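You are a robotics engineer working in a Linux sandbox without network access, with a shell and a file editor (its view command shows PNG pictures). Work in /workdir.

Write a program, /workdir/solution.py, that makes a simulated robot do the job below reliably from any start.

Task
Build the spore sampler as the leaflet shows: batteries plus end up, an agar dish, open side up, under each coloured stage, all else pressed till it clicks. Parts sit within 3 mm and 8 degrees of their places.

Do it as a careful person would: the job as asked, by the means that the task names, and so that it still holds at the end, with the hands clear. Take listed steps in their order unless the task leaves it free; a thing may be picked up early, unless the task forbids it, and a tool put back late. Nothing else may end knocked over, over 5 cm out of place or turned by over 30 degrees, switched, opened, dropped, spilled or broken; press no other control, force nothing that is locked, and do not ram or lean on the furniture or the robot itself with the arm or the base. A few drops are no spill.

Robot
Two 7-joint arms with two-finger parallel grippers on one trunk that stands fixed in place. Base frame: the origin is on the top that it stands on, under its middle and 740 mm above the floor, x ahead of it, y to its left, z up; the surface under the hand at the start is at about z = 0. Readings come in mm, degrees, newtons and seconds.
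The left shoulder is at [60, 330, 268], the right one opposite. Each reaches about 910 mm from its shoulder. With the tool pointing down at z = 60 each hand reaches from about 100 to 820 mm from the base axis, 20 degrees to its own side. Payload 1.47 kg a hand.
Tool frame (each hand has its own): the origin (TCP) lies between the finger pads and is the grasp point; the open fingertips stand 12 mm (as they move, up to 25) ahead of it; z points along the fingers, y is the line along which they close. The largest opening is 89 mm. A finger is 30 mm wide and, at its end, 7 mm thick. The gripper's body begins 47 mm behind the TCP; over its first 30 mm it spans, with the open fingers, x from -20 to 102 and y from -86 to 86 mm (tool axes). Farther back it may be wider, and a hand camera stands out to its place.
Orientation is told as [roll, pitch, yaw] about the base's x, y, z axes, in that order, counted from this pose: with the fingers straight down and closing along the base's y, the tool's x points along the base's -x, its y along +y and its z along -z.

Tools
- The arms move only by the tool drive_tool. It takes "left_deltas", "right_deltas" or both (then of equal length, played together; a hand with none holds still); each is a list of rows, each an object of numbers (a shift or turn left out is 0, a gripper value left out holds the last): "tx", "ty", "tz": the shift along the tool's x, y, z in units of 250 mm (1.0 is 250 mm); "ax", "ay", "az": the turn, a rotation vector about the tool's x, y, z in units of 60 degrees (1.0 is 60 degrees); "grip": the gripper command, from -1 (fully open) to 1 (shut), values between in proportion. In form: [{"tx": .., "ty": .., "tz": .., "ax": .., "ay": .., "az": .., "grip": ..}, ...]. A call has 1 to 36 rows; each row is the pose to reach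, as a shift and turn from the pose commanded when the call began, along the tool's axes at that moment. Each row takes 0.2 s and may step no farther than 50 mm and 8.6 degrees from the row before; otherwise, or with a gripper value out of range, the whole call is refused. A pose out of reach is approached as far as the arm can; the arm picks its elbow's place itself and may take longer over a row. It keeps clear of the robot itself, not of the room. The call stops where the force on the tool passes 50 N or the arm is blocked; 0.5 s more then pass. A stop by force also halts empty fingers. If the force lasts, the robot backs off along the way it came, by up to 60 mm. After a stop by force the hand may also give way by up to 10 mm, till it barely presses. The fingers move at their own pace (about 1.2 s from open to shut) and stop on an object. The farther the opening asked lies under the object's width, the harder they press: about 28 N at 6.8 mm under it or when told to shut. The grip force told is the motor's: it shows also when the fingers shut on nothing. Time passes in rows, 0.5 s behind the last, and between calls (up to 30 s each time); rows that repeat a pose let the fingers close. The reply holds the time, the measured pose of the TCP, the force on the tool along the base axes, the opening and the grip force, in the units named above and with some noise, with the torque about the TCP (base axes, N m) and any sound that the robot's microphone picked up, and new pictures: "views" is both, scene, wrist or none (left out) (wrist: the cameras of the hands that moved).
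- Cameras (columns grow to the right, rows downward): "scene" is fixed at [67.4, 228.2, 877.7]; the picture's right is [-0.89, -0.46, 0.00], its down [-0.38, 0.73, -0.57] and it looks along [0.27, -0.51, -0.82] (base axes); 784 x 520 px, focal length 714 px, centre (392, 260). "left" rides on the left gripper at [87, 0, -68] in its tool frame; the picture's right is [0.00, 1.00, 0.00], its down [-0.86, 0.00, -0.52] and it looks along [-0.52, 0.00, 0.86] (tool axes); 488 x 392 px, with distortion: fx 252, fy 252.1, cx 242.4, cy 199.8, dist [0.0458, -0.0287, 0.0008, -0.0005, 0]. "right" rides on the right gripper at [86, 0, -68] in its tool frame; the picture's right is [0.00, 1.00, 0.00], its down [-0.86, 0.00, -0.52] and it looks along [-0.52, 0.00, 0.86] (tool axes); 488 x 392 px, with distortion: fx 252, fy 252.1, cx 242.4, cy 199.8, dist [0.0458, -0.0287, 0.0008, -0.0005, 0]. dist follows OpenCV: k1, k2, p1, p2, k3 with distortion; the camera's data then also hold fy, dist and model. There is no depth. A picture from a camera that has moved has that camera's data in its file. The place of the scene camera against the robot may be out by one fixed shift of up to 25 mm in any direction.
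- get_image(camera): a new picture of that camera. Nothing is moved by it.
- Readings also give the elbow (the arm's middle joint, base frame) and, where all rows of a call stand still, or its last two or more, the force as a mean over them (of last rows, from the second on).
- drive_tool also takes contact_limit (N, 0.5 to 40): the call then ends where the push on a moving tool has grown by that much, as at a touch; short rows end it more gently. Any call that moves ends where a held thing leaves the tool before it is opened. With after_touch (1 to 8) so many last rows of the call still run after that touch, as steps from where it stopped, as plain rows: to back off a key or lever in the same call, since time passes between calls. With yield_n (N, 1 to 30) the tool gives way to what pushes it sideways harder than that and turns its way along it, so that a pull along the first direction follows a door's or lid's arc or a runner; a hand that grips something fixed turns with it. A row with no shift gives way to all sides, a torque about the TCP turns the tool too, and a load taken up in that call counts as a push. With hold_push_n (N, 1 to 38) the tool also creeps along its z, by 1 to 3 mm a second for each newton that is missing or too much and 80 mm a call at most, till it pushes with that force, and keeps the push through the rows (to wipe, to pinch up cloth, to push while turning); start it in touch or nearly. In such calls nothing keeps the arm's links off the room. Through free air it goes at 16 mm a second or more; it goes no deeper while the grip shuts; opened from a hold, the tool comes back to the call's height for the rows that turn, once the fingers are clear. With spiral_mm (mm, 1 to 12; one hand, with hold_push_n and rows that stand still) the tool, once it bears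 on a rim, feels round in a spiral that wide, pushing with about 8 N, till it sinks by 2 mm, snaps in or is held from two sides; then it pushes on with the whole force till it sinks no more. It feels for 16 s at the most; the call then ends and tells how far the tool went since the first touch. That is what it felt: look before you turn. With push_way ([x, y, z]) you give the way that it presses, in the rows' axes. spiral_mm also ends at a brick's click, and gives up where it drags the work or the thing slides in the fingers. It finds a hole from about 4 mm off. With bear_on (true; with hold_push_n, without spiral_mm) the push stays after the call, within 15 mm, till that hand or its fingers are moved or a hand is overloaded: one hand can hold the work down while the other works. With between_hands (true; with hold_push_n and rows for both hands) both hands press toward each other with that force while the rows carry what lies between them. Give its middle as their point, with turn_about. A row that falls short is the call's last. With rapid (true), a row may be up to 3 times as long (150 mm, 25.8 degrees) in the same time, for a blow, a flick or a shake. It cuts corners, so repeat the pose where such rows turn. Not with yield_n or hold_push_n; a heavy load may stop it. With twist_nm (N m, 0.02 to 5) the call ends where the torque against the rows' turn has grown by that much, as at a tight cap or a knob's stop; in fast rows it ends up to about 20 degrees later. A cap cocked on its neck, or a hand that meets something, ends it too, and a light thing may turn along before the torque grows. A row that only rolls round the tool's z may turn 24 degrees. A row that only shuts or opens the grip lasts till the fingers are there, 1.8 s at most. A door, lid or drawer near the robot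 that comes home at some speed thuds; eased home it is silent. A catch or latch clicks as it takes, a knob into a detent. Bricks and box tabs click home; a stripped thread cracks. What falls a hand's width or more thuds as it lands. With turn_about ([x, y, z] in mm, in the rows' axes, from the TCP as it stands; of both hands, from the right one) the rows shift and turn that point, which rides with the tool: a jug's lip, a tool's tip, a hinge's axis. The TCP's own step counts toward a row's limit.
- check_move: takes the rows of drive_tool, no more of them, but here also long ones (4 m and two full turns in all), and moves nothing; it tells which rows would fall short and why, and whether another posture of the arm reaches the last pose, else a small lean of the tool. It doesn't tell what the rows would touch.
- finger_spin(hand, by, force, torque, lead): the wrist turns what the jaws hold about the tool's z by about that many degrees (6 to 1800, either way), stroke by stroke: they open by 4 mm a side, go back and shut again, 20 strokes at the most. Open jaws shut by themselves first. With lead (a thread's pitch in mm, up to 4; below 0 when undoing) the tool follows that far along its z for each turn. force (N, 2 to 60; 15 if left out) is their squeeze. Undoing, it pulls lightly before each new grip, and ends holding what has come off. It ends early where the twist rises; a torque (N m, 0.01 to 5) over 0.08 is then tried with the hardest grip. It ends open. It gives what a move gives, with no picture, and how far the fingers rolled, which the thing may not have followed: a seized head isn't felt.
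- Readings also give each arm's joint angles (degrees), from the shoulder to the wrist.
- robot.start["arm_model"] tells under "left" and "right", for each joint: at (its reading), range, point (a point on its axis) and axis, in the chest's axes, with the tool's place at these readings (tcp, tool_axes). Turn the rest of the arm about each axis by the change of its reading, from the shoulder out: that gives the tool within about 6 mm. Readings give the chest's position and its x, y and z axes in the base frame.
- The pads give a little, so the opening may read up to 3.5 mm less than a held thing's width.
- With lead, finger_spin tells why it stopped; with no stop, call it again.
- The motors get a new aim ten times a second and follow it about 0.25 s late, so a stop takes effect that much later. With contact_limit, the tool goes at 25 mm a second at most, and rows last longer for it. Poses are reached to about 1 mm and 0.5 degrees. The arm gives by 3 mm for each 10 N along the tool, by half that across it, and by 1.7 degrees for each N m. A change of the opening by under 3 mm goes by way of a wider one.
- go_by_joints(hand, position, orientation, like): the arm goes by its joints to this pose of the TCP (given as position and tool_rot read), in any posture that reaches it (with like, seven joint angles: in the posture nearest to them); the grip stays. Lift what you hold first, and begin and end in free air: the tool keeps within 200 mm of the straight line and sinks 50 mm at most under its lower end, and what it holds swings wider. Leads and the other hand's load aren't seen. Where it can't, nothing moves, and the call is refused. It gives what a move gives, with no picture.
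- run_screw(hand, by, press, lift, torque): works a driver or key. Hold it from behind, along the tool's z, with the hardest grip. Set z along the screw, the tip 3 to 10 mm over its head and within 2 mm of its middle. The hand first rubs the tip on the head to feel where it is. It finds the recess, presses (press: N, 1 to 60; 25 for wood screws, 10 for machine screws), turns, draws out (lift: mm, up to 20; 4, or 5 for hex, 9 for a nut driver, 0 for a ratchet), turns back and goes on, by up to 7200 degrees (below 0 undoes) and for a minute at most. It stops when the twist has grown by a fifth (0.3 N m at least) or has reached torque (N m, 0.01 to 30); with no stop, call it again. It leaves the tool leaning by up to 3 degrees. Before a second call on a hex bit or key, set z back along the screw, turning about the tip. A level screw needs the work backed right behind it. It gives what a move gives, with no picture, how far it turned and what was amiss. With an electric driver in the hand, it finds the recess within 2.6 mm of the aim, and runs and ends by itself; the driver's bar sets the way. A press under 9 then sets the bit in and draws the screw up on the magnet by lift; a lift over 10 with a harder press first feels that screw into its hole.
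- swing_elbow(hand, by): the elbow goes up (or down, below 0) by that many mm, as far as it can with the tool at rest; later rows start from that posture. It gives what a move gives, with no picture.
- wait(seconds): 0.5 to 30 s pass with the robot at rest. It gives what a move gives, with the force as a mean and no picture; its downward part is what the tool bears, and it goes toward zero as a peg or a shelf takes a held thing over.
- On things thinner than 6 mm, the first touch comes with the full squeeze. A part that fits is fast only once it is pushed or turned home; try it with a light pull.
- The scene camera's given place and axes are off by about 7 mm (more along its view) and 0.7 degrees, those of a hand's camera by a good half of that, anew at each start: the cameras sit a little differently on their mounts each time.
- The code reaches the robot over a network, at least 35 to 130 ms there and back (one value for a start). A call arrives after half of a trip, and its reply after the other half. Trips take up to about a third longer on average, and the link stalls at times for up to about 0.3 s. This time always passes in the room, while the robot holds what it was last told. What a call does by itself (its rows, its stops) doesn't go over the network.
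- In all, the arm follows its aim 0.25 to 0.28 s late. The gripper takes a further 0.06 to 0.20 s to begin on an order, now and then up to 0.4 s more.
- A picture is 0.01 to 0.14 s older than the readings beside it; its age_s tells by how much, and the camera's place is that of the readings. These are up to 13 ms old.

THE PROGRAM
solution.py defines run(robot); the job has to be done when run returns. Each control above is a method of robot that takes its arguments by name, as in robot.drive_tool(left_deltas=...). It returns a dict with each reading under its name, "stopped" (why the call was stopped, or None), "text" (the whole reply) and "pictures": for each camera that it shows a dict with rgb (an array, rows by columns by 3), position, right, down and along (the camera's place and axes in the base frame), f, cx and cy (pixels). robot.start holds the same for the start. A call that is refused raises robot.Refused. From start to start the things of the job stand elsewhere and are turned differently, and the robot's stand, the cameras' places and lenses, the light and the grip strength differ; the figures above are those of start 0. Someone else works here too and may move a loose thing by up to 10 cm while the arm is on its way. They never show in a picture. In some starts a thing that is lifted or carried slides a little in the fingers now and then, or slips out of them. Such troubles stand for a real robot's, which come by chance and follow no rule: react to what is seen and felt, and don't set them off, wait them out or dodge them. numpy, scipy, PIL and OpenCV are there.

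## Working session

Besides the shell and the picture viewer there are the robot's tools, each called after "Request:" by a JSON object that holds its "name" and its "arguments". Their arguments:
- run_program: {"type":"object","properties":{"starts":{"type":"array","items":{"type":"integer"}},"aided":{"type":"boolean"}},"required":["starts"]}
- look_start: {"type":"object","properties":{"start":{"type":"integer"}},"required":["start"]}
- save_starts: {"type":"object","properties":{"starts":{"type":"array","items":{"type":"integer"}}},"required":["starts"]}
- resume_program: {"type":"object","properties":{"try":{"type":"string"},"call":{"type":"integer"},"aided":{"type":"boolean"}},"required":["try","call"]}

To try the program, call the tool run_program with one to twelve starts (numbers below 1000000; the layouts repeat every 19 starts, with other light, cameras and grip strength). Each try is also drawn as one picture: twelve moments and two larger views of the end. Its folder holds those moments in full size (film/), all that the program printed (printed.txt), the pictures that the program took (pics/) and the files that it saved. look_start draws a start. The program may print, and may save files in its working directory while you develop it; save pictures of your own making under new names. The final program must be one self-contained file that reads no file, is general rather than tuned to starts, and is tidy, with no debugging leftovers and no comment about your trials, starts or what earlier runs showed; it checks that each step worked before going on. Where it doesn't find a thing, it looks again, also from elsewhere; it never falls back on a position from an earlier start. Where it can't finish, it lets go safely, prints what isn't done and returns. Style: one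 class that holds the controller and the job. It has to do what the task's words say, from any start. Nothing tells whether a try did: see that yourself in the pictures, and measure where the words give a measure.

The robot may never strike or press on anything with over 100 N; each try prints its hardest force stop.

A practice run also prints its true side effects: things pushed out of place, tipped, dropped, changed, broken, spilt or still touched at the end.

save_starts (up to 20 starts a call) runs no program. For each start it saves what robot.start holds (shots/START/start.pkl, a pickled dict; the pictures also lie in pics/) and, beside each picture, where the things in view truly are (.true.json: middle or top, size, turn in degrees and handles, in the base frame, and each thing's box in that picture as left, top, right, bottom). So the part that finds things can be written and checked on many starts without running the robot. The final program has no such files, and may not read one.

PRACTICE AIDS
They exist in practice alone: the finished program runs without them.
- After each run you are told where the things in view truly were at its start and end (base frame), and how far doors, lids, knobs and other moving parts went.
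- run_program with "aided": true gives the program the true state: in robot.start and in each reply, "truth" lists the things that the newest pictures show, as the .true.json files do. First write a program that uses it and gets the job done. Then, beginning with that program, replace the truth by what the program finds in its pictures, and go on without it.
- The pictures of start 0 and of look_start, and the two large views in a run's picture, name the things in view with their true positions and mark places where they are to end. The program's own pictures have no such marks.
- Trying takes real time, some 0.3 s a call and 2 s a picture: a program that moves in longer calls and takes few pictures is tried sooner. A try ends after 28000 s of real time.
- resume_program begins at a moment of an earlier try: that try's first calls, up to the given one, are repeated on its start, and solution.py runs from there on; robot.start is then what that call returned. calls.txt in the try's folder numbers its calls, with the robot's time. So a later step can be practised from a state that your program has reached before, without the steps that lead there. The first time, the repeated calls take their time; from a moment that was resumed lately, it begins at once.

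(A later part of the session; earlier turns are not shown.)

```bash
cd /workdir; cat src/20_motion.py src/60_job.py
```

```text
class SporeSampler:
    """The controller and the job."""

    def __init__(self, robot):
        self.robot = robot
        self.state = robot.start
        self.chest = np.array(robot.start["chest position"], float)
        self.arms = {hand: self.arm_model(hand) for hand in HANDS}
        self.parked = {hand: self.arm_blocks(hand, self.inverse(hand, *park_pose(hand))[0]) for hand in HANDS}
        self.aim = {hand: self.pose(hand) for hand in HANDS}
        self.mount = {hand: np.zeros(6) for hand in HANDS}
        self.held = dict.fromkeys(HANDS)
        self.clicks = self.unclicked = self.searches = 0
        self.fixtures = np.vstack([block(*row) for row in STAND])
        self.cloths = self.fixtures[:0]
        self.board = self.base = self.seat = None
        self.parts, self.failures, self.phantoms, self.doubted = [], [], [], []
        self.active = None

    # ------------------------------------------------------------------ kinematics
    def arm_model(self, hand):
        """The arm's joints in the base frame, with all of them at zero."""
        model = self.robot.start["arm_model"][hand]
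        points = np.array(model["point"] + [model["tcp"]], float) + self.chest
        axes = np.vstack([unit(model["axis"]), model["tool_axes"]])
        for i, reading in enumerate(model["at"]):
            back = turn(axes[i], -reading)
            points[i + 1:] = points[i] + (points[i + 1:] - points[i]) @ back.T
            axes[i + 1:] = axes[i + 1:] @ back.T
        return Record(shoulder=points[0], links=np.diff(points, axis=0), axes=axes[:7],
                      tool=axes[7:].T, limits=np.array(model["range"], float))

    def forward(self, hand, q):
        """Joint points (the TCP last), joint axes and tool axes for rows of angles."""
        arm = self.arms[hand]
        axes, points = [], [np.tile(arm.shoulder, (len(q), 1))]
        frame = np.tile(np.eye(3), (len(q), 1, 1))
        for i in range(7):
            axes.append(frame @ arm.axes[i])
            frame = frame @ turn(arm.axes[i], q[:, i])
            points.append(points[-1] + frame @ arm.links[i])
        return np.stack(points, 1), np.stack(axes, 1), frame @ arm.tool

    def inverse(self, hand, positions, axes):
        """Elbow-up joint angles for tool poses, and how far each keeps from a limit."""
        arm = self.arms[hand]
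        positions, axes = np.reshape(positions, (-1, 3)), np.reshape(axes, (-1, 3, 3))
        out = positions - 200 * axes[:, :, 2] - arm.shoulder
        bearing = np.degrees(np.arctan2(out[:, 1], out[:, 0]))
        yaw = np.degrees(np.arctan2(-axes[:, 0, 1], axes[:, 1, 1]))
        q = np.tile([0.0, 0, 0, 110, 0, 70, 0], (len(out), 1))
        q[:, 0], q[:, 6] = bearing * arm.axes[0, 2], (bearing - yaw + 180) * arm.axes[6, 2]
        moved = [0, 1, 3, 4, 5, 6]
        for _ in range(16):
            points, joints, tool = self.forward(hand, q)
            miss = np.hstack([positions - points[:, 7], 200 * np.radians(turn_between(tool, axes))])
            if np.abs(miss).max() < 0.1:
                break
            j = np.dstack([np.cross(joints, points[:, 7:] - points[:, :7]), 200 * joints])[:, moved]
            step = np.linalg.solve(j @ j.transpose(0, 2, 1) + 60 * np.eye(6), j @ miss[..., None])
            step = np.degrees(step[..., 0])
            q[:, moved] += step * np.minimum(1, 25 / np.abs(step).max(1, keepdims=True).clip(1e-9))
        q[:, [0, 4, 6]] = (q[:, [0, 4, 6]] + 180) % 360 - 180
        room = np.minimum(q - arm.limits[:, 0], arm.limits[:, 1] - q).min(1)
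        room = np.minimum(room, np.minimum(q[:, 3] - 24, np.abs(q[:, 5]) - 4))
        return q, np.where(np.abs(miss).max(1) < 0.5, room, -99)

    # ------------------------------------------------------------------ readings
    def pose(self, hand):
        axes = Rotation.from_euler("xyz", self.state[hand + "_tool_rot"], degrees=True).as_matrix()
        return np.array(self.state[hand + "_position"], float), axes @ TOOL_DOWN

    def joints(self, hand):
        return np.array(self.state[hand + "_joint angles"], float)

    def opening(self, hand):
        return self.state[hand + "_gripper_width"]

    def force(self, hand):
        return np.array(self.state[hand + "_wrist_force"], float)

    def load(self, hand):
        """The force on the tool and the torque on it in N mm, read at rest."""
        self.take(self.robot.wait(seconds=1))
        return np.array([self.force(hand), 1000 * np.array(self.state[hand + "_torque"])])

    def listen(self, reply):
        """Keep count of the joints that are yet to click, or have come undone."""
        heard = str(reply.get("heard"))
        self.clicks += heard.count("snap")
        self.unclicked = max(self.unclicked + heard.count("pop") - heard.count("snap"), 0)
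        return reply

    def take(self, reply):
        self.state = self.listen(reply)
        return reply["stopped"]

    # ------------------------------------------------------------------ moves
    def drive(self, hand, position, axes=None, pace=40.0, opening=None, rest=0, **options):
        """A straight move of the tool, pace mm to a row. Returns why it stopped, if it did."""
        start, frame = self.aim[hand]
        axes = frame if axes is None else axes
        shift, twist = (position - start) @ frame, turn_between(frame, axes) @ frame
        count = int(np.ceil(max(np.linalg.norm(shift) / pace, np.linalg.norm(twist) / 7, 1)))
        count = min(count, 36 - rest)
        rows = []
        for i in [*range(1, count + 1)] + [count] * rest:
            values = np.r_[shift / 250, twist / 60] * i / count
            rows.append(dict(zip(("tx", "ty", "tz", "ax", "ay", "az"), values.tolist())))
            if opening is not None:
                rows[-1]["grip"] = float(np.clip(1 - 2 * opening / FULL_OPENING, -1, 1))
        try:
            stopped = self.take(self.robot.drive_tool(**{hand + "_deltas": rows}, **options))
        except self.robot.Refused as refusal:
            return str(refusal)
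        short = np.linalg.norm(self.pose(hand)[0] - position) > 12
        self.aim[hand] = self.pose(hand) if stopped or short else (np.array(position, float), axes)
        return stopped or ("fell short" if short else None)

    def shift(self, hand, by, **options):
        return self.drive(hand, self.aim[hand][0] + by, **options)

    def set_opening(self, hand, opening):
        """Move the fingers. The tool is aimed at where it is, so that it stays there."""
        return self.drive(hand, self.pose(hand)[0], opening=opening)

    def rise(self, hand, level):
        """Lift the empty hand to this height, also if it first loses touch with something."""
        goal = np.r_[self.aim[hand][0][:2], level]
        if self.drive(hand, goal, pace=15):
            self.drive(hand, goal, pace=15)

    def step(self, hand, position, axes):
        """A short move by the joints, which strays less to the side than rows do."""
        return self.go(hand, position, axes, self.joints(hand))

    def go(self, hand, position, axes, q):
        """A straight move of the joints. Returns why it failed, if it did.

        It is made in legs that bow so little that the arm picks no way of its own.
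        """
        a, between, b = self.forward(hand, np.linspace(self.joints(hand), q, 3))[0][:, 7]
        bow = between - (a + b) / 2
        legs = 1 + int(np.sqrt(max(np.linalg.norm(bow) / 150, -bow[2] / 35)))
        stops = np.linspace(self.joints(hand), q, legs + 1)[1:]
        points, _, frames = self.forward(hand, stops)
        points[-1, 7], frames[-1] = position, axes
        for point, frame, like in zip(points[:, 7], frames, stops):
            angles = Rotation.from_matrix(frame @ TOOL_DOWN).as_euler("xyz", degrees=True)
            try:
                stopped = self.take(self.robot.go_by_joints(
                    hand=hand, position=point.tolist(), orientation=angles.tolist(), like=like.tolist()))
            except self.robot.Refused as refusal:
                return str(refusal)
            self.aim[hand] = self.pose(hand) if stopped else (point, frame)
            if stopped:
                return stopped
        return None

    # ------------------------------------------------------------------ gripping
    def pick_up(self, part, plan):
        """Grip a part as planned and lift it. Tells whether it is in the hand."""
        hand, position, axes = plan.hand, plan.way.position, plan.way.axes
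        self.use(hand)
        self.set_opening(hand, plan.opening)
        if not self.travel(hand, position + HOVER * UP, axes):
            self.failures.append((hand, position, axes))
            return False
        above = max((part.place + part.shape.hull @ part.axes.T)[:, 2]) + 38 - position[2]
        for height in HOVER, np.clip(above, 20, HOVER - 10):
            if height < HOVER:
                self.drive(hand, position + height * UP, axes)
            seen = self.confirm(part, self.snap(hand))
            if not seen:
                if sum(among(part, [phantom]) for phantom in self.phantoms) > 1:
                    self.failures.append((hand, position, axes))
                return False
            axes = seen.axes @ part.axes.T @ axes
            position, part = seen.place - axes @ plan.hold.place, seen
        stopped = (self.align(hand, position + height * UP, axes)
                   or self.shift(hand, -height * UP, pace=5, contact_limit=4))
        reached = np.linalg.norm(self.pose(hand)[0] - position) < 3
        if reached and self.grip(hand, part, plan.hold.width):
            self.sight_grip(hand)
            self.shift(hand, HOVER * UP, pace=20)
            return self.holding(hand)
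        self.failures.append((hand, position, axes))
        self.set_opening(hand, plan.opening)
        self.rise(hand, position[2] + HOVER)
        if reached or stopped not in (None, "fell short"):
            self.lose(part)
        return False

    def align(self, hand, position, axes):
        """Go to a pose by touch, and make up for what the arm misses it by. Returns why it stopped."""
        stopped = self.drive(hand, position, axes, pace=5, contact_limit=5)
        for _ in range(2):
            miss = position - self.pose(hand)[0]
            if not stopped and 0.4 < np.linalg.norm(miss[:2]) < 5:
                self.shift(hand, miss)
        return stopped

    def grip(self, hand, part, width):
        """Shut the fingers. Tells whether they stopped on a thing of this width."""
        self.set_opening(hand, 0)
        if not width - 4.5 < self.opening(hand) < width + 2:
            return False
        held = changed(in_axes(part, *self.pose(hand)), hand=hand, width=width)
        self.held[hand] = displaced(held, middle(held) * (0, -1, 0))
        self.forget(part)
        return True

    def in_fingers(self, hand):
        return self.opening(hand) > self.held[hand].width - 6

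    def holding(self, hand):
        """Whether the part is still in the fingers. If it isn't, it is sought."""
        if self.in_fingers(hand):
            return True
        place = self.in_room(hand).place
        self.held[hand] = None
        self.rise(hand, self.pose(hand)[0][2] + 40)
        self.seek(place)
        return False

    # ------------------------------------------------------------------ placing
    def bring(self, hand, target, foot):
        """Bring the held part just over the target, by sight. Returns the target as it was seen."""
        width = self.held[hand].width
        ways = self.ways(hand, self.held[hand], target, (width, width + RELEASE), -1.5)
        if not ways:
            return None
        way = ways[0]
        if not self.travel(hand, way.position + HOVER * UP, way.axes):
            if self.holding(hand):
                self.failures.append((hand, way.position, way.axes))
            return None
        spun = target.axes.T @ way.axes @ self.held[hand].axes
        for first in True, False:
            if not self.holding(hand):
                return None
            view = self.snap(hand)
            self.sight_held(hand, view)
            if foot and first:
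                if not self.sight_seat(view, target):
                    return None
                target = self.seat_for(target, foot)
            axes = target.axes @ spun @ self.held[hand].axes.T
            position = target.place - axes @ self.held[hand].place
            if self.align(hand, position + (target.shape.lead + 6) * UP, axes):
                self.back_off(hand)
                return None
        return changed(target, axes=target.axes @ spun) if self.holding(hand) else None

    def back_off(self, hand):
        if self.holding(hand):
            self.shift(hand, (self.held[hand].shape.lead + 25) * UP, pace=5)
            self.holding(hand)

    def height_over(self, hand, target):
        return self.in_room(hand).place[2] - target.place[2]

    def lower(self, hand, target):
        """Lower the held part by touch on the base or the board. Tells whether it got there."""
        height, near = (-3, 4.5) if not target.seated else (2.5, 3.5) if target.shape.clicks else (-3, 2)
        clicks = self.clicks
        self.shift(hand, 0, rest=2)
        tare = self.force(hand)
        for limit in 3, 4, 5:
            self.shift(hand, (height - self.height_over(hand, target)) * UP, pace=1.5, contact_limit=limit)
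            self.shift(hand, 0, rest=2)
            stuck = target.seated and 3.5 < self.height_over(hand, target) < target.shape.lead + 2
            if limit == 4 and stuck and self.in_fingers(hand):
                self.shift(hand, 0, hold_push_n=4, spiral_mm=3, push_way=(-self.aim[hand][1][2]).tolist())
                self.aim[hand] = self.pose(hand)
            if not self.in_fingers(hand):
                return False
            force = self.force(hand) - tare
            if np.linalg.norm(force) > 1.5:
                self.shift(hand, np.clip(force * (0.2, 0.2, 0.3), -2, 2))
            if self.clicks > clicks or self.height_over(hand, target) < near:
                return True
        return False

    def lower_on_stack(self, hand, target):
        """Bring the held part to where it can slip into its seat. Tells whether it hangs there freely.

        A gripped part that bore on the stack would lever its lower joints open. So it
        goes by small steps, and moves away from where it touches.
        """
        axes, tare = self.aim[hand][1], self.load(hand)
        foot = axes @ self.held[hand].place
        goal = target.place - foot + (target.shape.lead + 0.3 if target.shape.clicks else 2) * UP
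        for _ in range(4):
            for height in STEP * np.arange(1 if target.shape.clicks else 3, -1, -1):
                if self.step(hand, goal + height * UP, axes) or not self.in_fingers(hand):
                    return False
                if self.force(hand)[2] > tare[0, 2] + 2:
                    force, torque = self.load(hand) - tare
                    if force[2] > 1.5:
                        break
            else:
                return True
            self.step(hand, goal + 4 * UP, axes)
            goal += 1.2 * unit(np.cross(torque - np.cross(foot, force), UP))
        return False

    def press(self, hand, limit):
        """Press down by small steps, till it clicks or the push has grown to the limit.

        Under the push the arm gives outward. That would lever the stack open, so the steps
        make up for it. Returns the height that the tool came down to.
        """
        position, axes = self.pose(hand)
        inward = unit((self.arms[hand].shoulder - position) * (1, 1, 0))
        clicks, tare, push, free = self.clicks, self.load(hand)[0, 2], 0, position
        for depth in STEP * np.arange(1, 18):
            if self.clicks > clicks or push > limit:
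                break
            self.step(hand, position - depth * UP + inward * GIVE * (push + 2) * (push > 1.2), axes)
            push = self.force(hand)[2] - tare
            free = position - depth * UP if push < 1.2 else free
        if self.clicks == clicks:
            self.load(hand)
        reached = self.pose(hand)[0][2]
        self.step(hand, free, axes)
        self.step(hand, position, axes)
        return reached

    def press_home(self, hand, part, limits):
        """Press on a part that lies on its seat, with the fingertips. Tells whether it is in its seat."""
        axes, corner, clicks = self.aim[hand][1], 0, self.clicks
        if angle(axes[:, 2], -UP) < 8:
            axes = swing(axes[:, 2], -UP) @ axes
        else:
            corner = -15 * np.sign(axes[2, 0])
        home = part.place + part.shape.top * UP - axes @ (corner, 0, fingertip(PINCH))
        self.rise(hand, home[2] + 16)
        self.drive(hand, home + 16 * UP, axes, opening=PINCH, rest=3)
        if self.drive(hand, home + 6 * UP, axes, pace=3, contact_limit=3):
            self.shift(hand, 2 * UP)
        for limit in limits:
            height = self.press(hand, limit) - home[2]
            if not self.unclicked or self.clicks > clicks and height < 3:
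                return True
        return -4 < height < 3

    def push_down(self, part, limit):
        """Grip a part on its seat and push it down."""
        for grip in self.grips(part)[:4]:
            hand, position, axes = grip.hand, grip.way.position, grip.way.axes
            self.use(hand)
            self.set_opening(hand, grip.opening)
            if self.travel(hand, position + HOVER * UP, axes):
                self.align(hand, position, axes)
                reached = np.linalg.norm(self.pose(hand)[0] - position) < 2
                if reached:
                    self.set_opening(hand, 0)
                    self.press(hand, limit)
                    self.set_opening(hand, grip.opening)
                self.rise(hand, position[2] + HOVER)
                if reached:
                    return

    def mend(self):
        """Close the joints that haven't clicked, or have come undone.

        A joint clicks only if its own part is pushed, and a push may undo the joints
        under it, the lowest first. So the stack is gone over from above.
        """
        stack = self.stack_under(self.base.place)
        others = [part for part in self.parts if part.seated and part.shape.clicks and not part.shape.tiers]
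        for sweep, limit in (stack[:1], 8), (stack[:2], 8), (stack, 12), (others, 20), (stack, 20):
            for part in sweep[::-1]:
                if self.unclicked:
                    self.push_down(part, limit)

    def put(self, hand, target, foot=None):
        """Put the held part at the target and let it go. Tells whether it is there, as it should be."""
        target = self.bring(hand, target, foot)
        if not target:
            return False
        clicks, heard = target.seated and target.shape.clicks, self.clicks
        self.unclicked += clicks
        lower = self.lower_on_stack if target.seated and self.stack_under(target.place) else self.lower
        if not lower(hand, target):
            self.back_off(hand)
            self.unclicked = max(self.unclicked - clicks, 0)
            return False
        self.set_opening(hand, self.held[hand].width + RELEASE)
        self.held[hand] = None
        self.remember(target)
        home = not (clicks and self.unclicked) or self.press_home(hand, target, (7, 10, 14, 20))
        self.rise(hand, self.pose(hand)[0][2] + 60)
        if home and (not target.seated or clicks and self.clicks > heard or self.sits(hand, target)):
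            return True
        self.unclicked = max(self.unclicked - clicks, 0)
        self.lose(target)
        return False

    def free_spots(self, part, lean=0):
        """Places on the board where the part can rest by itself, with its axis at this lean."""
        spots = patch(np.arange(-120, 121, 30), np.arange(-270, 271, 30), BOARD.height)
        spots = self.board.place + spots @ self.board.axes.T
        room = gaps(spots + 5 * UP, np.vstack([self.surroundings(part), self.cloths]))
        cost = np.linalg.norm(spots - part.place, axis=1) / 10 - np.minimum(room, 80)
        if part.hand:
            cost += np.abs(np.linalg.norm(spots - self.arms[part.hand].shoulder, axis=1) - 500) ** 2 / 1000
        chosen = []
        for i in np.argsort(cost):
            if room[i] > 45 and all(np.linalg.norm(spots[i] - spot) > 50 for spot in chosen):
                chosen.append(spots[i])
        yaws = np.arange(0, 360, 360 if part.shape.radius and lean % 180 == 0 else 90)
        pivots = [(0, 1, 0)] if part.shape.radius or lean % 180 == 0 else [(0, 1, 0), (1, 0, 0)]
        stances = np.vstack([turn(UP, yaws) @ turn(pivot, lean) for pivot in pivots])
        offsets = [axes[:, 2] * (-1, -1, 0) * part.shape.height / 2 - UP * (part.shape.hull @ axes[2]).min()
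                   for axes in stances]
        return [changed(part, place=spot + offset, axes=axes, hand=None, seated=False, inspected=True)
                for spot in chosen[:6] for axes, offset in zip(stances, offsets)]

    def set_aside(self, hand):
        """Put the held part down on a free spot: standing, lying, or else just as it hangs."""
        part = self.held[hand] and self.in_room(hand)
        for spot in self.free_spots(part) + self.free_spots(part, part.shape.lies_at) if part else ():
            if self.held[hand]:
                self.put(hand, changed(spot, inspected=False))
        if self.held[hand]:
            part = self.in_room(hand)
            over = self.pose(hand)[0] - middle(part) + 140 * UP
            any(self.travel(hand, spot.place + over, self.aim[hand][1]) for spot in self.free_spots(part))
            self.shift(hand, -self.aim[hand][0][2] * UP, pace=10, contact_limit=3)
            self.set_opening(hand, min(part.width + RELEASE, FULL_OPENING))
            part, self.held[hand] = self.in_room(hand), None
            self.rise(hand, self.pose(hand)[0][2] + HOVER)
            self.seek(middle(part))

    # ------------------------------------------------------------------ the job
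    def plan_upright(self, part, grips, foot):
        """A plan to take the part to its seat, or to stand it up first if it lies and can stand well."""
        seat, spots = [self.seat_for(part, foot)], self.free_spots(part)
        if tilt(part) > 45 and part.shape is not SHAPES["meter"]:
            return self.plan_move(grips, spots) or self.plan_move(grips, seat)
        return self.plan_move(grips, seat) or self.plan_move(grips, spots)

    def plan_for(self, part, foot):
        """A plan to take the part to its seat, else to where it can be gripped better.

        A part that can't be set upright in one move is laid on its side first, or moved into the open.
        """
        for leans, least in (LEANS, 0.5), (RARE_LEANS, -1):
            grips = self.grips(part, leans, least)
            plan = self.plan_upright(part, grips, foot)
            if plan:
                return plan
            for spot in self.free_spots(part, part.shape.lies_at) if tilt(part) > 45 else ():
                move = self.plan_move(grips, [spot])
                if move and self.plan_upright(spot, self.grips(spot), foot):
                    return move
                plan = plan or move
            if not plan and tilt(part) > 135:
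                spots = [spot for spot in self.free_spots(part, 180) if np.linalg.norm(spot.place - part.place) > 60]
                plan = self.plan_move(grips, spots)
            if plan:
                return plan
        return None

    def loose(self, kind):
        """The loose parts of a kind, the nearest to the seat first."""
        parts = [part for part in self.parts if part.shape is SHAPES[kind] and not part.seated]
        return sorted(parts, key=lambda part: np.linalg.norm(part.place - self.seat))

    def install(self, kind, foot):
        """One step of the leaflet. Tells whether the part ended on its seat."""
        self.failures, self.phantoms, self.doubted = [], [], []
        self.searches = 0
        for _ in range(ATTEMPTS):
            self.seat = self.base.place + self.base.axes @ foot
            if not self.loose(kind):
                self.searches, self.phantoms = self.searches + 1, []
                if self.searches > 2:
                    return False
                self.seek(self.base.place)
                continue
            for part in self.loose(kind):
                plan = part.inspected and self.plan_for(part, foot)
                if plan or not part.inspected:
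                    break
            if not plan:
                if part.inspected:
                    del self.failures[:1]
                self.lose(part)
            elif self.pick_up(part, plan):
                hand = plan.hand
                for _ in range(3 if plan.target.seated else 0):
                    if self.held[hand] and self.put(hand, self.seat_for(part, foot), foot):
                        return True
                if not plan.target.seated:
                    self.put(hand, plan.target)
                self.set_aside(hand)
        return False

    def build(self):
        """Do the leaflet's steps in their order, and say what is left undone."""
        done = unfastened = 0
        if self.survey():
            if self.missing():
                self.seek(self.base.place)
            while done < len(STEPS) and self.install(*STEPS[done]):
                self.mend()
                done, unfastened, self.unclicked = done + 1, unfastened + self.unclicked, 0
        for hand in HANDS:
            self.park(hand)
        if done < len(STEPS):
            print("Not fitted:", ", ".join(SHAPES[kind].name for kind, _ in STEPS[done:]))
        if unfastened:
            print("Joints that didn't click:", unfastened)
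        if done == len(STEPS) and not unfastened:
            print("The spore sampler is built.")


def run(robot):
    SporeSampler(robot).build()
```

```bash
cd /workdir; cat src/40_plan.py src/50_look.py
```

```text
    # ------------------------------------------------------------------ planning
    def in_room(self, hand):
        """The part in a hand, as it lies in the room."""
        return from_axes(self.held[hand], *self.pose(hand))

    def body(self, hand, q, openings, load=None):
        """Balls that enclose the hand, its load, the wrist and the forearm, for rows of joint angles."""
        points, _, axes = self.forward(hand, q)
        balls = np.vstack([hand_balls(opening) for opening in openings])
        if load:
            hull = load.place + load.shape.hull[::max(1, len(load.shape.hull) // 40)] @ load.axes.T
            balls = np.vstack([balls, np.c_[hull, np.zeros(len(hull))]])
        arm = [np.linspace(points[:, 3], points[:, 5], 6, axis=1), points[:, 6:7]]
        centres = points[:, 7:] + balls[:, :3] @ axes.transpose(0, 2, 1)
        return np.hstack([centres, *arm]), np.r_[balls[:, 3], [50] * 7]

    def arm_blocks(self, hand, q):
        """The room that the robot keeps free round its columns, and round this arm at these angles."""
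        points, joints, _ = self.forward(hand, q)
        shoulder, elbow, inward = points[0, 0], points[0, 2], -SIDE[hand] * joints[0, 1]
        upper = np.linspace(shoulder, elbow, 4)[1:] + 75 * inward
        return np.vstack([
            *[block(*arm.shoulder[:2], 0, 0, 72, 0, 320) for arm in self.arms.values()],
            *[block(arm.shoulder[0] + 10, arm.shoulder[1], 0, 0, 75, 0, 80) for arm in self.arms.values()],
            block(*(shoulder + 57 * inward)[:2], 21, 0, 55, 180, 346, heading(inward)),
            *[block(x, y, 0, 0, 62, z - 62, z + 62)
              for x, y, z in np.vstack([upper, self.body(hand, q, [0])[0][0, -11:]])]])

    def surroundings(self, without=None):
        """All that a hand must keep off; loose parts with a margin."""
        things = [thing for thing in [self.base, *self.parts]
                  if thing and not (without and thing.tag is without.tag)]
        return np.vstack([self.fixtures, *[
            grown(blocks_of(thing), 0 if thing.seated or thing is self.base else 2) for thing in things]])

    @staticmethod
    def room_for(centres, radii, blocks):
        """The gap between each ball and the nearest block, up to 40."""
        flat = centres.reshape(-1, 3)
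        low, high = flat.min(0), flat.max(0)
        size = np.hypot(blocks[:, 2], blocks[:, 3]) + blocks[:, 4] + blocks[:, 8] * blocks[:, 6] + 95
        near = (np.abs(blocks[:, :2] - (low + high)[:2] / 2) < (high - low)[:2] / 2 + size[:, None]).all(1)
        return np.minimum(gaps(centres, blocks[near]) - radii, 40)

    def ways(self, hand, hold, target, openings, least=0.5):
        """The tool poses at which a part held so lies as the target does, the best first."""
        turns = np.arange(0, 360, (15 if tilt(target) < 3 else 7.5) if target.shape.radius else 180)
        axes = target.axes @ turn(UP, turns) @ hold.axes.T
        positions = target.place - axes @ hold.place
        balls = np.vstack([hand_balls(opening) for opening in openings])
        centres, radii = positions[:, None] + balls[:, :3] @ axes.transpose(0, 2, 1), balls[:, 3]
        floor = np.minimum(gaps(centres, blocks_of(self.board)), centres[..., 2]) - radii
        good = (axes[:, 2, 2] < 0) & (floor.min(1) > least)
        if not good.any():
            return []
        positions, axes, centres, floor = positions[good], axes[good], centres[good], floor[good].min(1)
        blocks = self.surroundings(target)
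        room = self.room_for(centres, radii, blocks) - 3 * (radii > 10)
        cost = ((4 / (np.maximum(room, 0) + 2) ** 2).sum(1) + angle(axes[:, :, 2], -UP) / 10 + 2 * (floor < 1.2)
                + np.maximum(6 - self.room_for(centres, radii, self.cloths).min(1), 0) / 2)
        good = room.min(1) > least
        if not good.any():
            return []
        positions, axes, cost = positions[good], axes[good], cost[good]
        q, limits = self.inverse(hand, np.vstack([positions, positions + HOVER * UP]), np.vstack([axes, axes]))
        centres, radii = self.body(hand, q, openings[-1:])
        arm = np.minimum(self.room_for(centres, radii, self.parked[OTHER[hand]]).min(1),
                         self.room_for(centres[:, -7:], radii[-7:], blocks).min(1) - 8)
        limits, arm = limits.reshape(2, -1).min(0), arm.reshape(2, -1).min(0)
        cost += (np.maximum(25 - limits, 0) / 5 + np.maximum(12 - arm, 0) ** 2 / 25
                 + np.abs(q[:len(axes), 6] - self.joints(hand)[6]) / 200)
        for other, position, frame in self.failures:
            alike = (other == hand) & (np.linalg.norm(positions - position, axis=1) < 15)
            cost += alike * (angle(axes[:, :, 2], frame[:, 2]) < 12) * 3
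            limits[alike & (np.linalg.norm(turn_between(axes, frame), axis=1) < 25)] = 0
        return [Record(cost=cost[i], position=positions[i], axes=axes[i])
                for i in np.argsort(cost) if limits[i] > 1 and arm[i] > -3]

    @staticmethod
    def holds(part, leans):
        """The ways to have a part between the fingers, in the tool's axes."""
        shape, lying = part.shape, abs(tilt(part) - 90) < 45
        leans = sorted({(sign * lean, aside) for lean, aside in leans for sign in (1, -1)})
        for (rank, (width, low, high)), (lean, aside) in product(enumerate(shape.grips), leans):
            tool = tool_axes(0 if rank else 90, lean)
            sine, cosine = np.abs(tool[2, ::2])
            depth = 4 * sine ** 4
            start = low + (15 - aside) * sine + depth * cosine
            touch = np.array([-aside * np.sign(tool[2, 0]), 0, fingertip(width) - depth])
            for level in np.arange(start, high - 3.99, 2.5)[:2 if 3 < tilt(part) < 45 else 1]:
                cost = 4 * rank + abs(lean) / 10 + max(0, 8 + level - high) + level - start - min(aside, 0) / 2
                hold = changed(part, place=touch - tool.T @ (level * UP), axes=tool.T, width=width, cost=cost)
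                yield hold
                if tilt(part) > 100 and width > 1.9 * shape.radius:
                    axes = tool.T @ turn((1, 0, 0), 180)
                    yield changed(hold, place=touch - axes @ ((high - level) * UP), axes=axes)
        if lying and shape.height > 3 * shape.radius > 0:
            for aside, depth, axes in product((0, -9, 9), (5, 1, -2), turn((1, 0, 0), np.array([-90, 90]))):
                place = (aside, 0, fingertip(shape.height) - depth) - axes[:, 2] * shape.height / 2
                yield changed(part, place=place, axes=axes, width=shape.height, cost=17 + abs(aside) / 5 - depth)

    def grips(self, part, leans=LEANS, least=0.5):
        """The ways that either hand can take the part where it lies, the best first."""
        grips = []
        for hold, hand in product(self.holds(part, leans), HANDS):
            for spare in 12, 7:
                ways = self.ways(hand, hold, part, (hold.width + 3 * part.seated, hold.width + spare), least)
                if ways:
                    cost = hold.cost + ways[0].cost + 2 * (hand != self.active) + 3 * (spare < 12)
                    grips.append(Record(cost=cost, hand=hand, hold=hold, opening=hold.width + spare, way=ways[0]))
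                    break
        return sorted(grips, key=lambda grip: grip.cost)

    def plan_move(self, grips, targets):
        """The best of these grips with which the part can be put at one of the targets."""
        best = None
        for grip in grips:
            width = grip.hold.width
            for target in targets if not best or grip.cost < best.cost else ():
                puts = self.ways(grip.hand, grip.hold, target, (width, width + RELEASE))
                if puts and (not best or grip.cost + puts[0].cost < best.cost):
                    best = changed(grip, cost=grip.cost + puts[0].cost, target=target)
                if puts:
                    break
        return best

    def is_free(self, hand, position, axes, opening):
        """Whether the arm can stand at this pose, well clear of everything."""
        q, limits = self.inverse(hand, position, axes)
        centres, radii = self.body(hand, q, [self.opening(hand), opening], self.held[hand])
        blocks = np.vstack([self.surroundings(), self.parked[OTHER[hand]]])
        return (limits[0] > 2 and (centres[..., 2] - radii).min() > CRUISE - 8
                and self.room_for(centres, radii, blocks).min() > 20)

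    def path_is_clear(self, hand, stops):
        """Whether the arm keeps clear while its joints go straight through these stops."""
        q = np.vstack([np.linspace(a, b, 2 + int((np.abs(b - a) / (2, 2, 3, 3, 6, 6, 12)).max()))
                       for a, b in zip(stops, stops[1:])])
        centres, radii = self.body(hand, q, [self.opening(hand)], self.held[hand])
        other = self.arm_blocks(OTHER[hand], self.joints(OTHER[hand])[None])
        room = np.min([self.room_for(centres, radii, self.surroundings()), centres[..., 2] - radii - CRUISE + 15,
                       self.room_for(centres, radii, other) + 10], axis=(0, 2))
        return room.min() >= min(15, min(room[0], room[-1]) - 1) and room.min() > 5

    def exit_from(self, hand, pose, level, inward):
        """Stops that lead from a pose up to a level: straight up, or up and toward the shoulder."""
        point, axes = pose
        high = np.r_[point[:2], max(point[2], level)]
        if not inward:
            return [(high, axes)]
        out = (point - self.arms[hand].shoulder) * (1, 1, 0)
        return [(np.minimum(high, point + 30 * UP), axes), (high - out + 400 * unit(out), axes)]

    def travel(self, hand, position, axes):
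        """Bring the tool to a pose in free air: up, across and down. Tells whether it got there."""
        tries = 0
        for leave, arrive, level in product((False, True), (False, True), range(100, 440, 40)):
            start = self.aim[hand]
            stops = (self.exit_from(hand, start, level, leave)
                     + self.exit_from(hand, (position, axes), level, arrive)[::-1])
            q, limits = self.inverse(hand, *zip(*stops))
            lift = stops[0][0][2] > start[0][2]
            if not lift:
                q[0], limits[0] = self.joints(hand), 9
            if tries > 2 * (leave + arrive) or limits.min() < 0 or not self.path_is_clear(hand, q):
                continue
            stopped = (lift and self.drive(hand, stops[0][0])
                       or any(self.go(hand, *stop, angles) for stop, angles in zip(stops[1:], q[1:]))
                       or stops[-1][0][2] > position[2] and self.drive(hand, position))
            if not stopped or self.held[hand] and not self.in_fingers(hand):
                return not stopped
            tries += 1
        return False

    # ------------------------------------------------------------------ looking round
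    def park(self, hand):
        return self.travel(hand, *park_pose(hand))

    def use(self, hand):
        """Make way for this hand: the other one goes to its own side."""
        if self.active != hand:
            self.park(OTHER[hand])
            self.active = hand

    def look(self, hand, point, stands):
        """A list of one picture of the point, from the first stand (yaw, pitch, distance) in reach."""
        opening = self.opening(hand) if self.held[hand] else FULL_OPENING
        for yaw, pitch, distance in stands:
            axes = tool_axes(yaw, pitch)
            position = point - axes @ (CAMERA_PLACE + distance * CAMERA_AXIS)
            if self.is_free(hand, position, axes, opening) and self.travel(hand, position, axes):
                if self.opening(hand) < opening - 5 and not self.held[hand]:
                    self.set_opening(hand, opening)
                return [self.snap(hand)]
        return []

    def look_round(self, hand, point, distance, count):
        """Pictures of a point from several sides."""
        self.use(hand)
        bearing = heading(point - self.arms[hand].shoulder)
        views = []
        for yaw, pitch in sorted(ROUND[:count], reverse=bool(self.joints(hand)[6] < 0)):
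            views += self.look(hand, point, [(bearing + 180 + yaw, pitch + lean, distance + more)
                                             for more in (0, 60, 120) for lean in (0, 20, -15, 35)])
        return views

    def scan(self, hand, offset=0):
        """Pictures of this hand's side of the table, from above."""
        self.use(hand)
        ys = np.arange(500, -101, -200) if hand == "left" else np.arange(-700, -299, 200)
        stands = [(SIDE[hand] * yaw, CAMERA_PITCH, 350) for yaw in (0, -20, 20, 45)]
        return [view for x, row in ((230, ys), (470, ys[::-1])) for y in row
                for view in self.look(hand, np.array([x - offset / 2, y + offset, 0]), stands)]

    def survey(self):
        """Find the base, calibrate the cameras on it, and map the table."""
        for hand in HANDS:
            self.drive(hand, np.r_[self.pose(hand)[0][:2], 360])
        views = []
        for offset in 0, 100, -60:
            views += self.scan("left", offset) + self.scan("right", offset)
            self.base = self.find_base(views)
            if self.base:
                break
        else:
            return False
        self.find_fixtures(views)
        for hand in HANDS[::-1]:
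            views += self.look_round(hand, self.base.place + 46 * UP, 200, 6)
            own = [view for view in views if view.hand == hand]
            self.base = self.fit(self.base, own, [20, 20, 3, 0.1, 0.1, 10],
                                 (14, 10, 8, 6, 4, 3, 2, 1.5, 1.5), calibrate=True)
        for view in views:
            view.layers = {}
        self.find_fixtures(views)
        self.find_parts(views)
        for part in self.parts:
            part.inspected = tilt(part) < 1
        return True

    def shown(self, thing, view):
        """How many points of a thing's edges the picture should show."""
        return self.usable(view, thing, self.edges_seen(view, thing, self.screens(thing))[1]).sum()

    def in_view(self, part, view, share):
        """Whether the picture should show this share of a part's edges."""
        return self.shown(part, view) > max(30, share * len(self.edges_seen(view, part)[0]))

    def gone(self, part, views):
        """Whether the pictures show the whole place of a part from above, and no such part there."""
        rays = [(view, self.camera(view)[0] - part.place) for view in self.best_views(views, middle(part), 2)]
        views = [view for view, ray in rays
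                 if np.linalg.norm(ray) < 420 and angle(ray, UP) < 62 and self.in_view(part, view, 0.85)]
        shifts = patch(*[np.arange(-3, 3.1, 1.5)] * 2, 0)
        return bool(views) and max(self.likeness(part, [view], shifts)[0].max() for view in views) < 0.15

    def take_stock(self, views):
        """Strike off the parts that have left their places, and find the missing ones."""
        self.parts = [part for part in self.parts if part.seated or not self.gone(part, views)]
        known = len(self.parts)
        self.find_parts(views)
        return self.parts[known:]

    def seek(self, point):
        """Look round a point for the missing parts, and over the whole table if they aren't there."""
        point = np.r_[point[:2], 20]
        near = [hand for hand in HANDS if np.linalg.norm(point - self.arms[hand].shoulder) < 680]
        hand = self.active if self.active in near else HANDS[int(point[1] < 0)]
        for part in self.take_stock(self.look_round(hand, point, 240, 4)):
            part.inspected = np.linalg.norm(middle(part) - point) < 80
            if part.inspected and part.likeness * part.match < part.shape.clarity and not self.searches:
                self.forget(part)
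                self.phantoms.append(part)
        for offset in 0, 100:
            if self.missing():
                self.take_stock(self.scan(self.active, offset) + self.scan(OTHER[self.active], offset))

    def lose(self, part):
        self.forget(part)
        self.seek(middle(part))

    # ------------------------------------------------------------------ close looks
    def sight(self, thing, view, slack):
        """The thing where one picture shows it, not far from where it was."""
        return self.judged(self.fit(thing, [view], slack, (7, 5, 3, 2, 1.5)), [view])

    def confirm(self, part, view):
        """The part that the hand is over, unless it or a neighbour has been moved."""
        moved = [other for other in self.parts if not other.seated and other.tag is not part.tag
                 and np.linalg.norm(other.place - part.place) < 200 and not among(other, self.doubted)
                 and self.gone(other, [view])]
        self.doubted += moved
        seen = part
        if self.in_view(part, view, 0.35):
            seen = self.sight(part, view, [4, 4, 0, 0, 0, 4])
            if seen.likeness < (0.25 if seen.match < 0.45 else 0.12):
                self.phantoms.append(part)
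                moved.append(part)
        if moved:
            for lost in moved:
                self.forget(lost)
            self.seek(middle(moved[-1]))
            return None
        self.remember(seen)
        return seen if np.linalg.norm(seen.place - part.place) < 4 else None

    def sits(self, hand, part):
        """Whether the part is seen on its seat, from where the hand is or else from all round."""
        for again in False, True:
            views = self.look_round(hand, middle(part), 200, 3) if again else [self.snap(hand)]
            seen = self.judged(self.fit(part, views, [2, 2, 1.5, 3, 3, 3], (6, 4, 3, 2, 1.5)), views)
            if seen.likeness > 0.15 and np.linalg.norm(seen.place - part.place) < 3 and tilt(seen) < 3.8:
                return True
        return False

    def sight_grip(self, hand):
        """Note how the part appears in the fingers before it is lifted.

        The part is set right across the line of sight only: along it, a picture tells less than is known.
        """
        view, part = self.snap(hand), self.in_room(hand)
        seen = self.fit(part, [view], GRIP_SLACK, (4, 3, 2, 1.5), view.tool[1])
        ray, off = unit(middle(part) - self.camera(view)[0]), middle(seen) - middle(part)
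        self.held[hand].place += ((off - ray * (off @ ray)) @ view.tool[1]) * (1, 0, 1)
        self.held[hand].appears = in_axes(seen, *view.tool)

    def sight_held(self, hand, view):
        """Follow the part if it has slid or turned in the fingers since the last picture."""
        position, axes = view.tool
        part = self.held[hand]
        before = from_axes(part.appears, position, axes)
        shifts = patch(np.arange(-12, 12.1, 1.2), 0, np.arange(-9, 15.1, 1.2)) @ axes.T
        guesses = []
        for twist in turn(axes[:, 1], np.arange(-25, 26, 5)):
            guess = displaced(before, 0, twist)
            evidence = self.likeness(guess, [view], shifts)[1]
            guesses.append((evidence.max(), displaced(guess, shifts[evidence.argmax()])))
        outcomes = []
        for guess in [before] + [guess for _, guess in sorted(guesses, key=lambda pair: -pair[0])[:5]]:
            seen = self.judged(self.fit(guess, [view], GRIP_SLACK, (4, 3, 2, 2, 1.5), axes), [view])
            shift, twist = (middle(seen) - middle(before)) @ axes, axes.T @ seen.axes @ part.appears.axes.T
            slid = np.linalg.norm(shift) > 1.7 or angle(seen.axes[:, 2], before.axes[:, 2]) > 2.5
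            outcome = changed(displaced(part, shift, twist), appears=in_axes(seen, position, axes)) if slid else part
            outcomes.append((seen.evidence * seen.match * (1 if slid else 1.25), outcome))
        self.held[hand] = max(outcomes, key=lambda pair: pair[0])[1]
        view.held = self.in_room(hand)

    def sight_seat(self, view, target):
        """Measure the base, and the stage under the target. Tells whether the base was there."""
        if self.shown(self.base, view) < 60:
            return True
        base = self.sight(self.base, view, [3, 3, 0.3, 0, 0, 2])
        if base.likeness < 0.35:
            views = self.look_round(view.hand, self.base.place + BASE.height * UP, 300, 3)
            return not self.follow_base(views) and self.travel(view.hand, *view.tool)
        self.move_base(base)
        for stage in self.stack_under(target.place)[-1:]:
            self.remember(self.sight(stage, view, [0.5, 0.5, 0.2, 0, 0, 0]))
        return True

    def follow_base(self, views):
        """Find the base anew, near where it was. Tells whether it has been moved."""
        shifts = patch(*[np.arange(-120, 121, 3)] * 2, 0)
        guesses = []
        for twist in turn(UP, np.arange(-45, 46, 3)):
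            guess = changed(self.base, axes=twist @ self.base.axes)
            evidence = self.likeness(guess, self.best_views(views, guess.place, 2), shifts)[1]
            guesses.append((evidence.max(), changed(guess, place=guess.place + shifts[evidence.argmax()])))
        base = max(guesses, key=lambda pair: pair[0])[1]
        base = self.judged(self.fit(base, views, [4, 4, 2, 0, 0, 3], (7, 5, 3, 2, 1.5)), views)
        moved = np.linalg.norm(base.place - self.base.place) + angle(base.axes[:, 0], self.base.axes[:, 0])
        if base.likeness > 0.35:
            self.move_base(base)
        return base.likeness > 0.35 and moved > 4

    def move_base(self, base):
        """Take the base, and all that is built on it, to be at a new place."""
        twist = base.axes @ self.base.axes.T
        self.parts = [changed(part, place=base.place + twist @ (part.place - self.base.place),
                              axes=twist @ part.axes) if part.seated else part for part in self.parts]
        self.base = base

    def stack_under(self, place):
        """The stages, and the cone, that sit under a place; the topmost last."""
        return sorted((part for part in self.parts if part.seated and part.shape.tiers
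                       and np.linalg.norm((part.place - place)[:2]) < 10), key=lambda part: part.place[2])

    def seat_for(self, part, foot):
        """The part as it is to sit; in the stack, that is on the stage under it."""
        place = self.base.place + self.base.axes @ foot
        for stage in self.stack_under(place)[-1:]:
            place[:2] = stage.place[:2]
        return changed(part, place=place, axes=self.base.axes, seated=True, hand=None)
```

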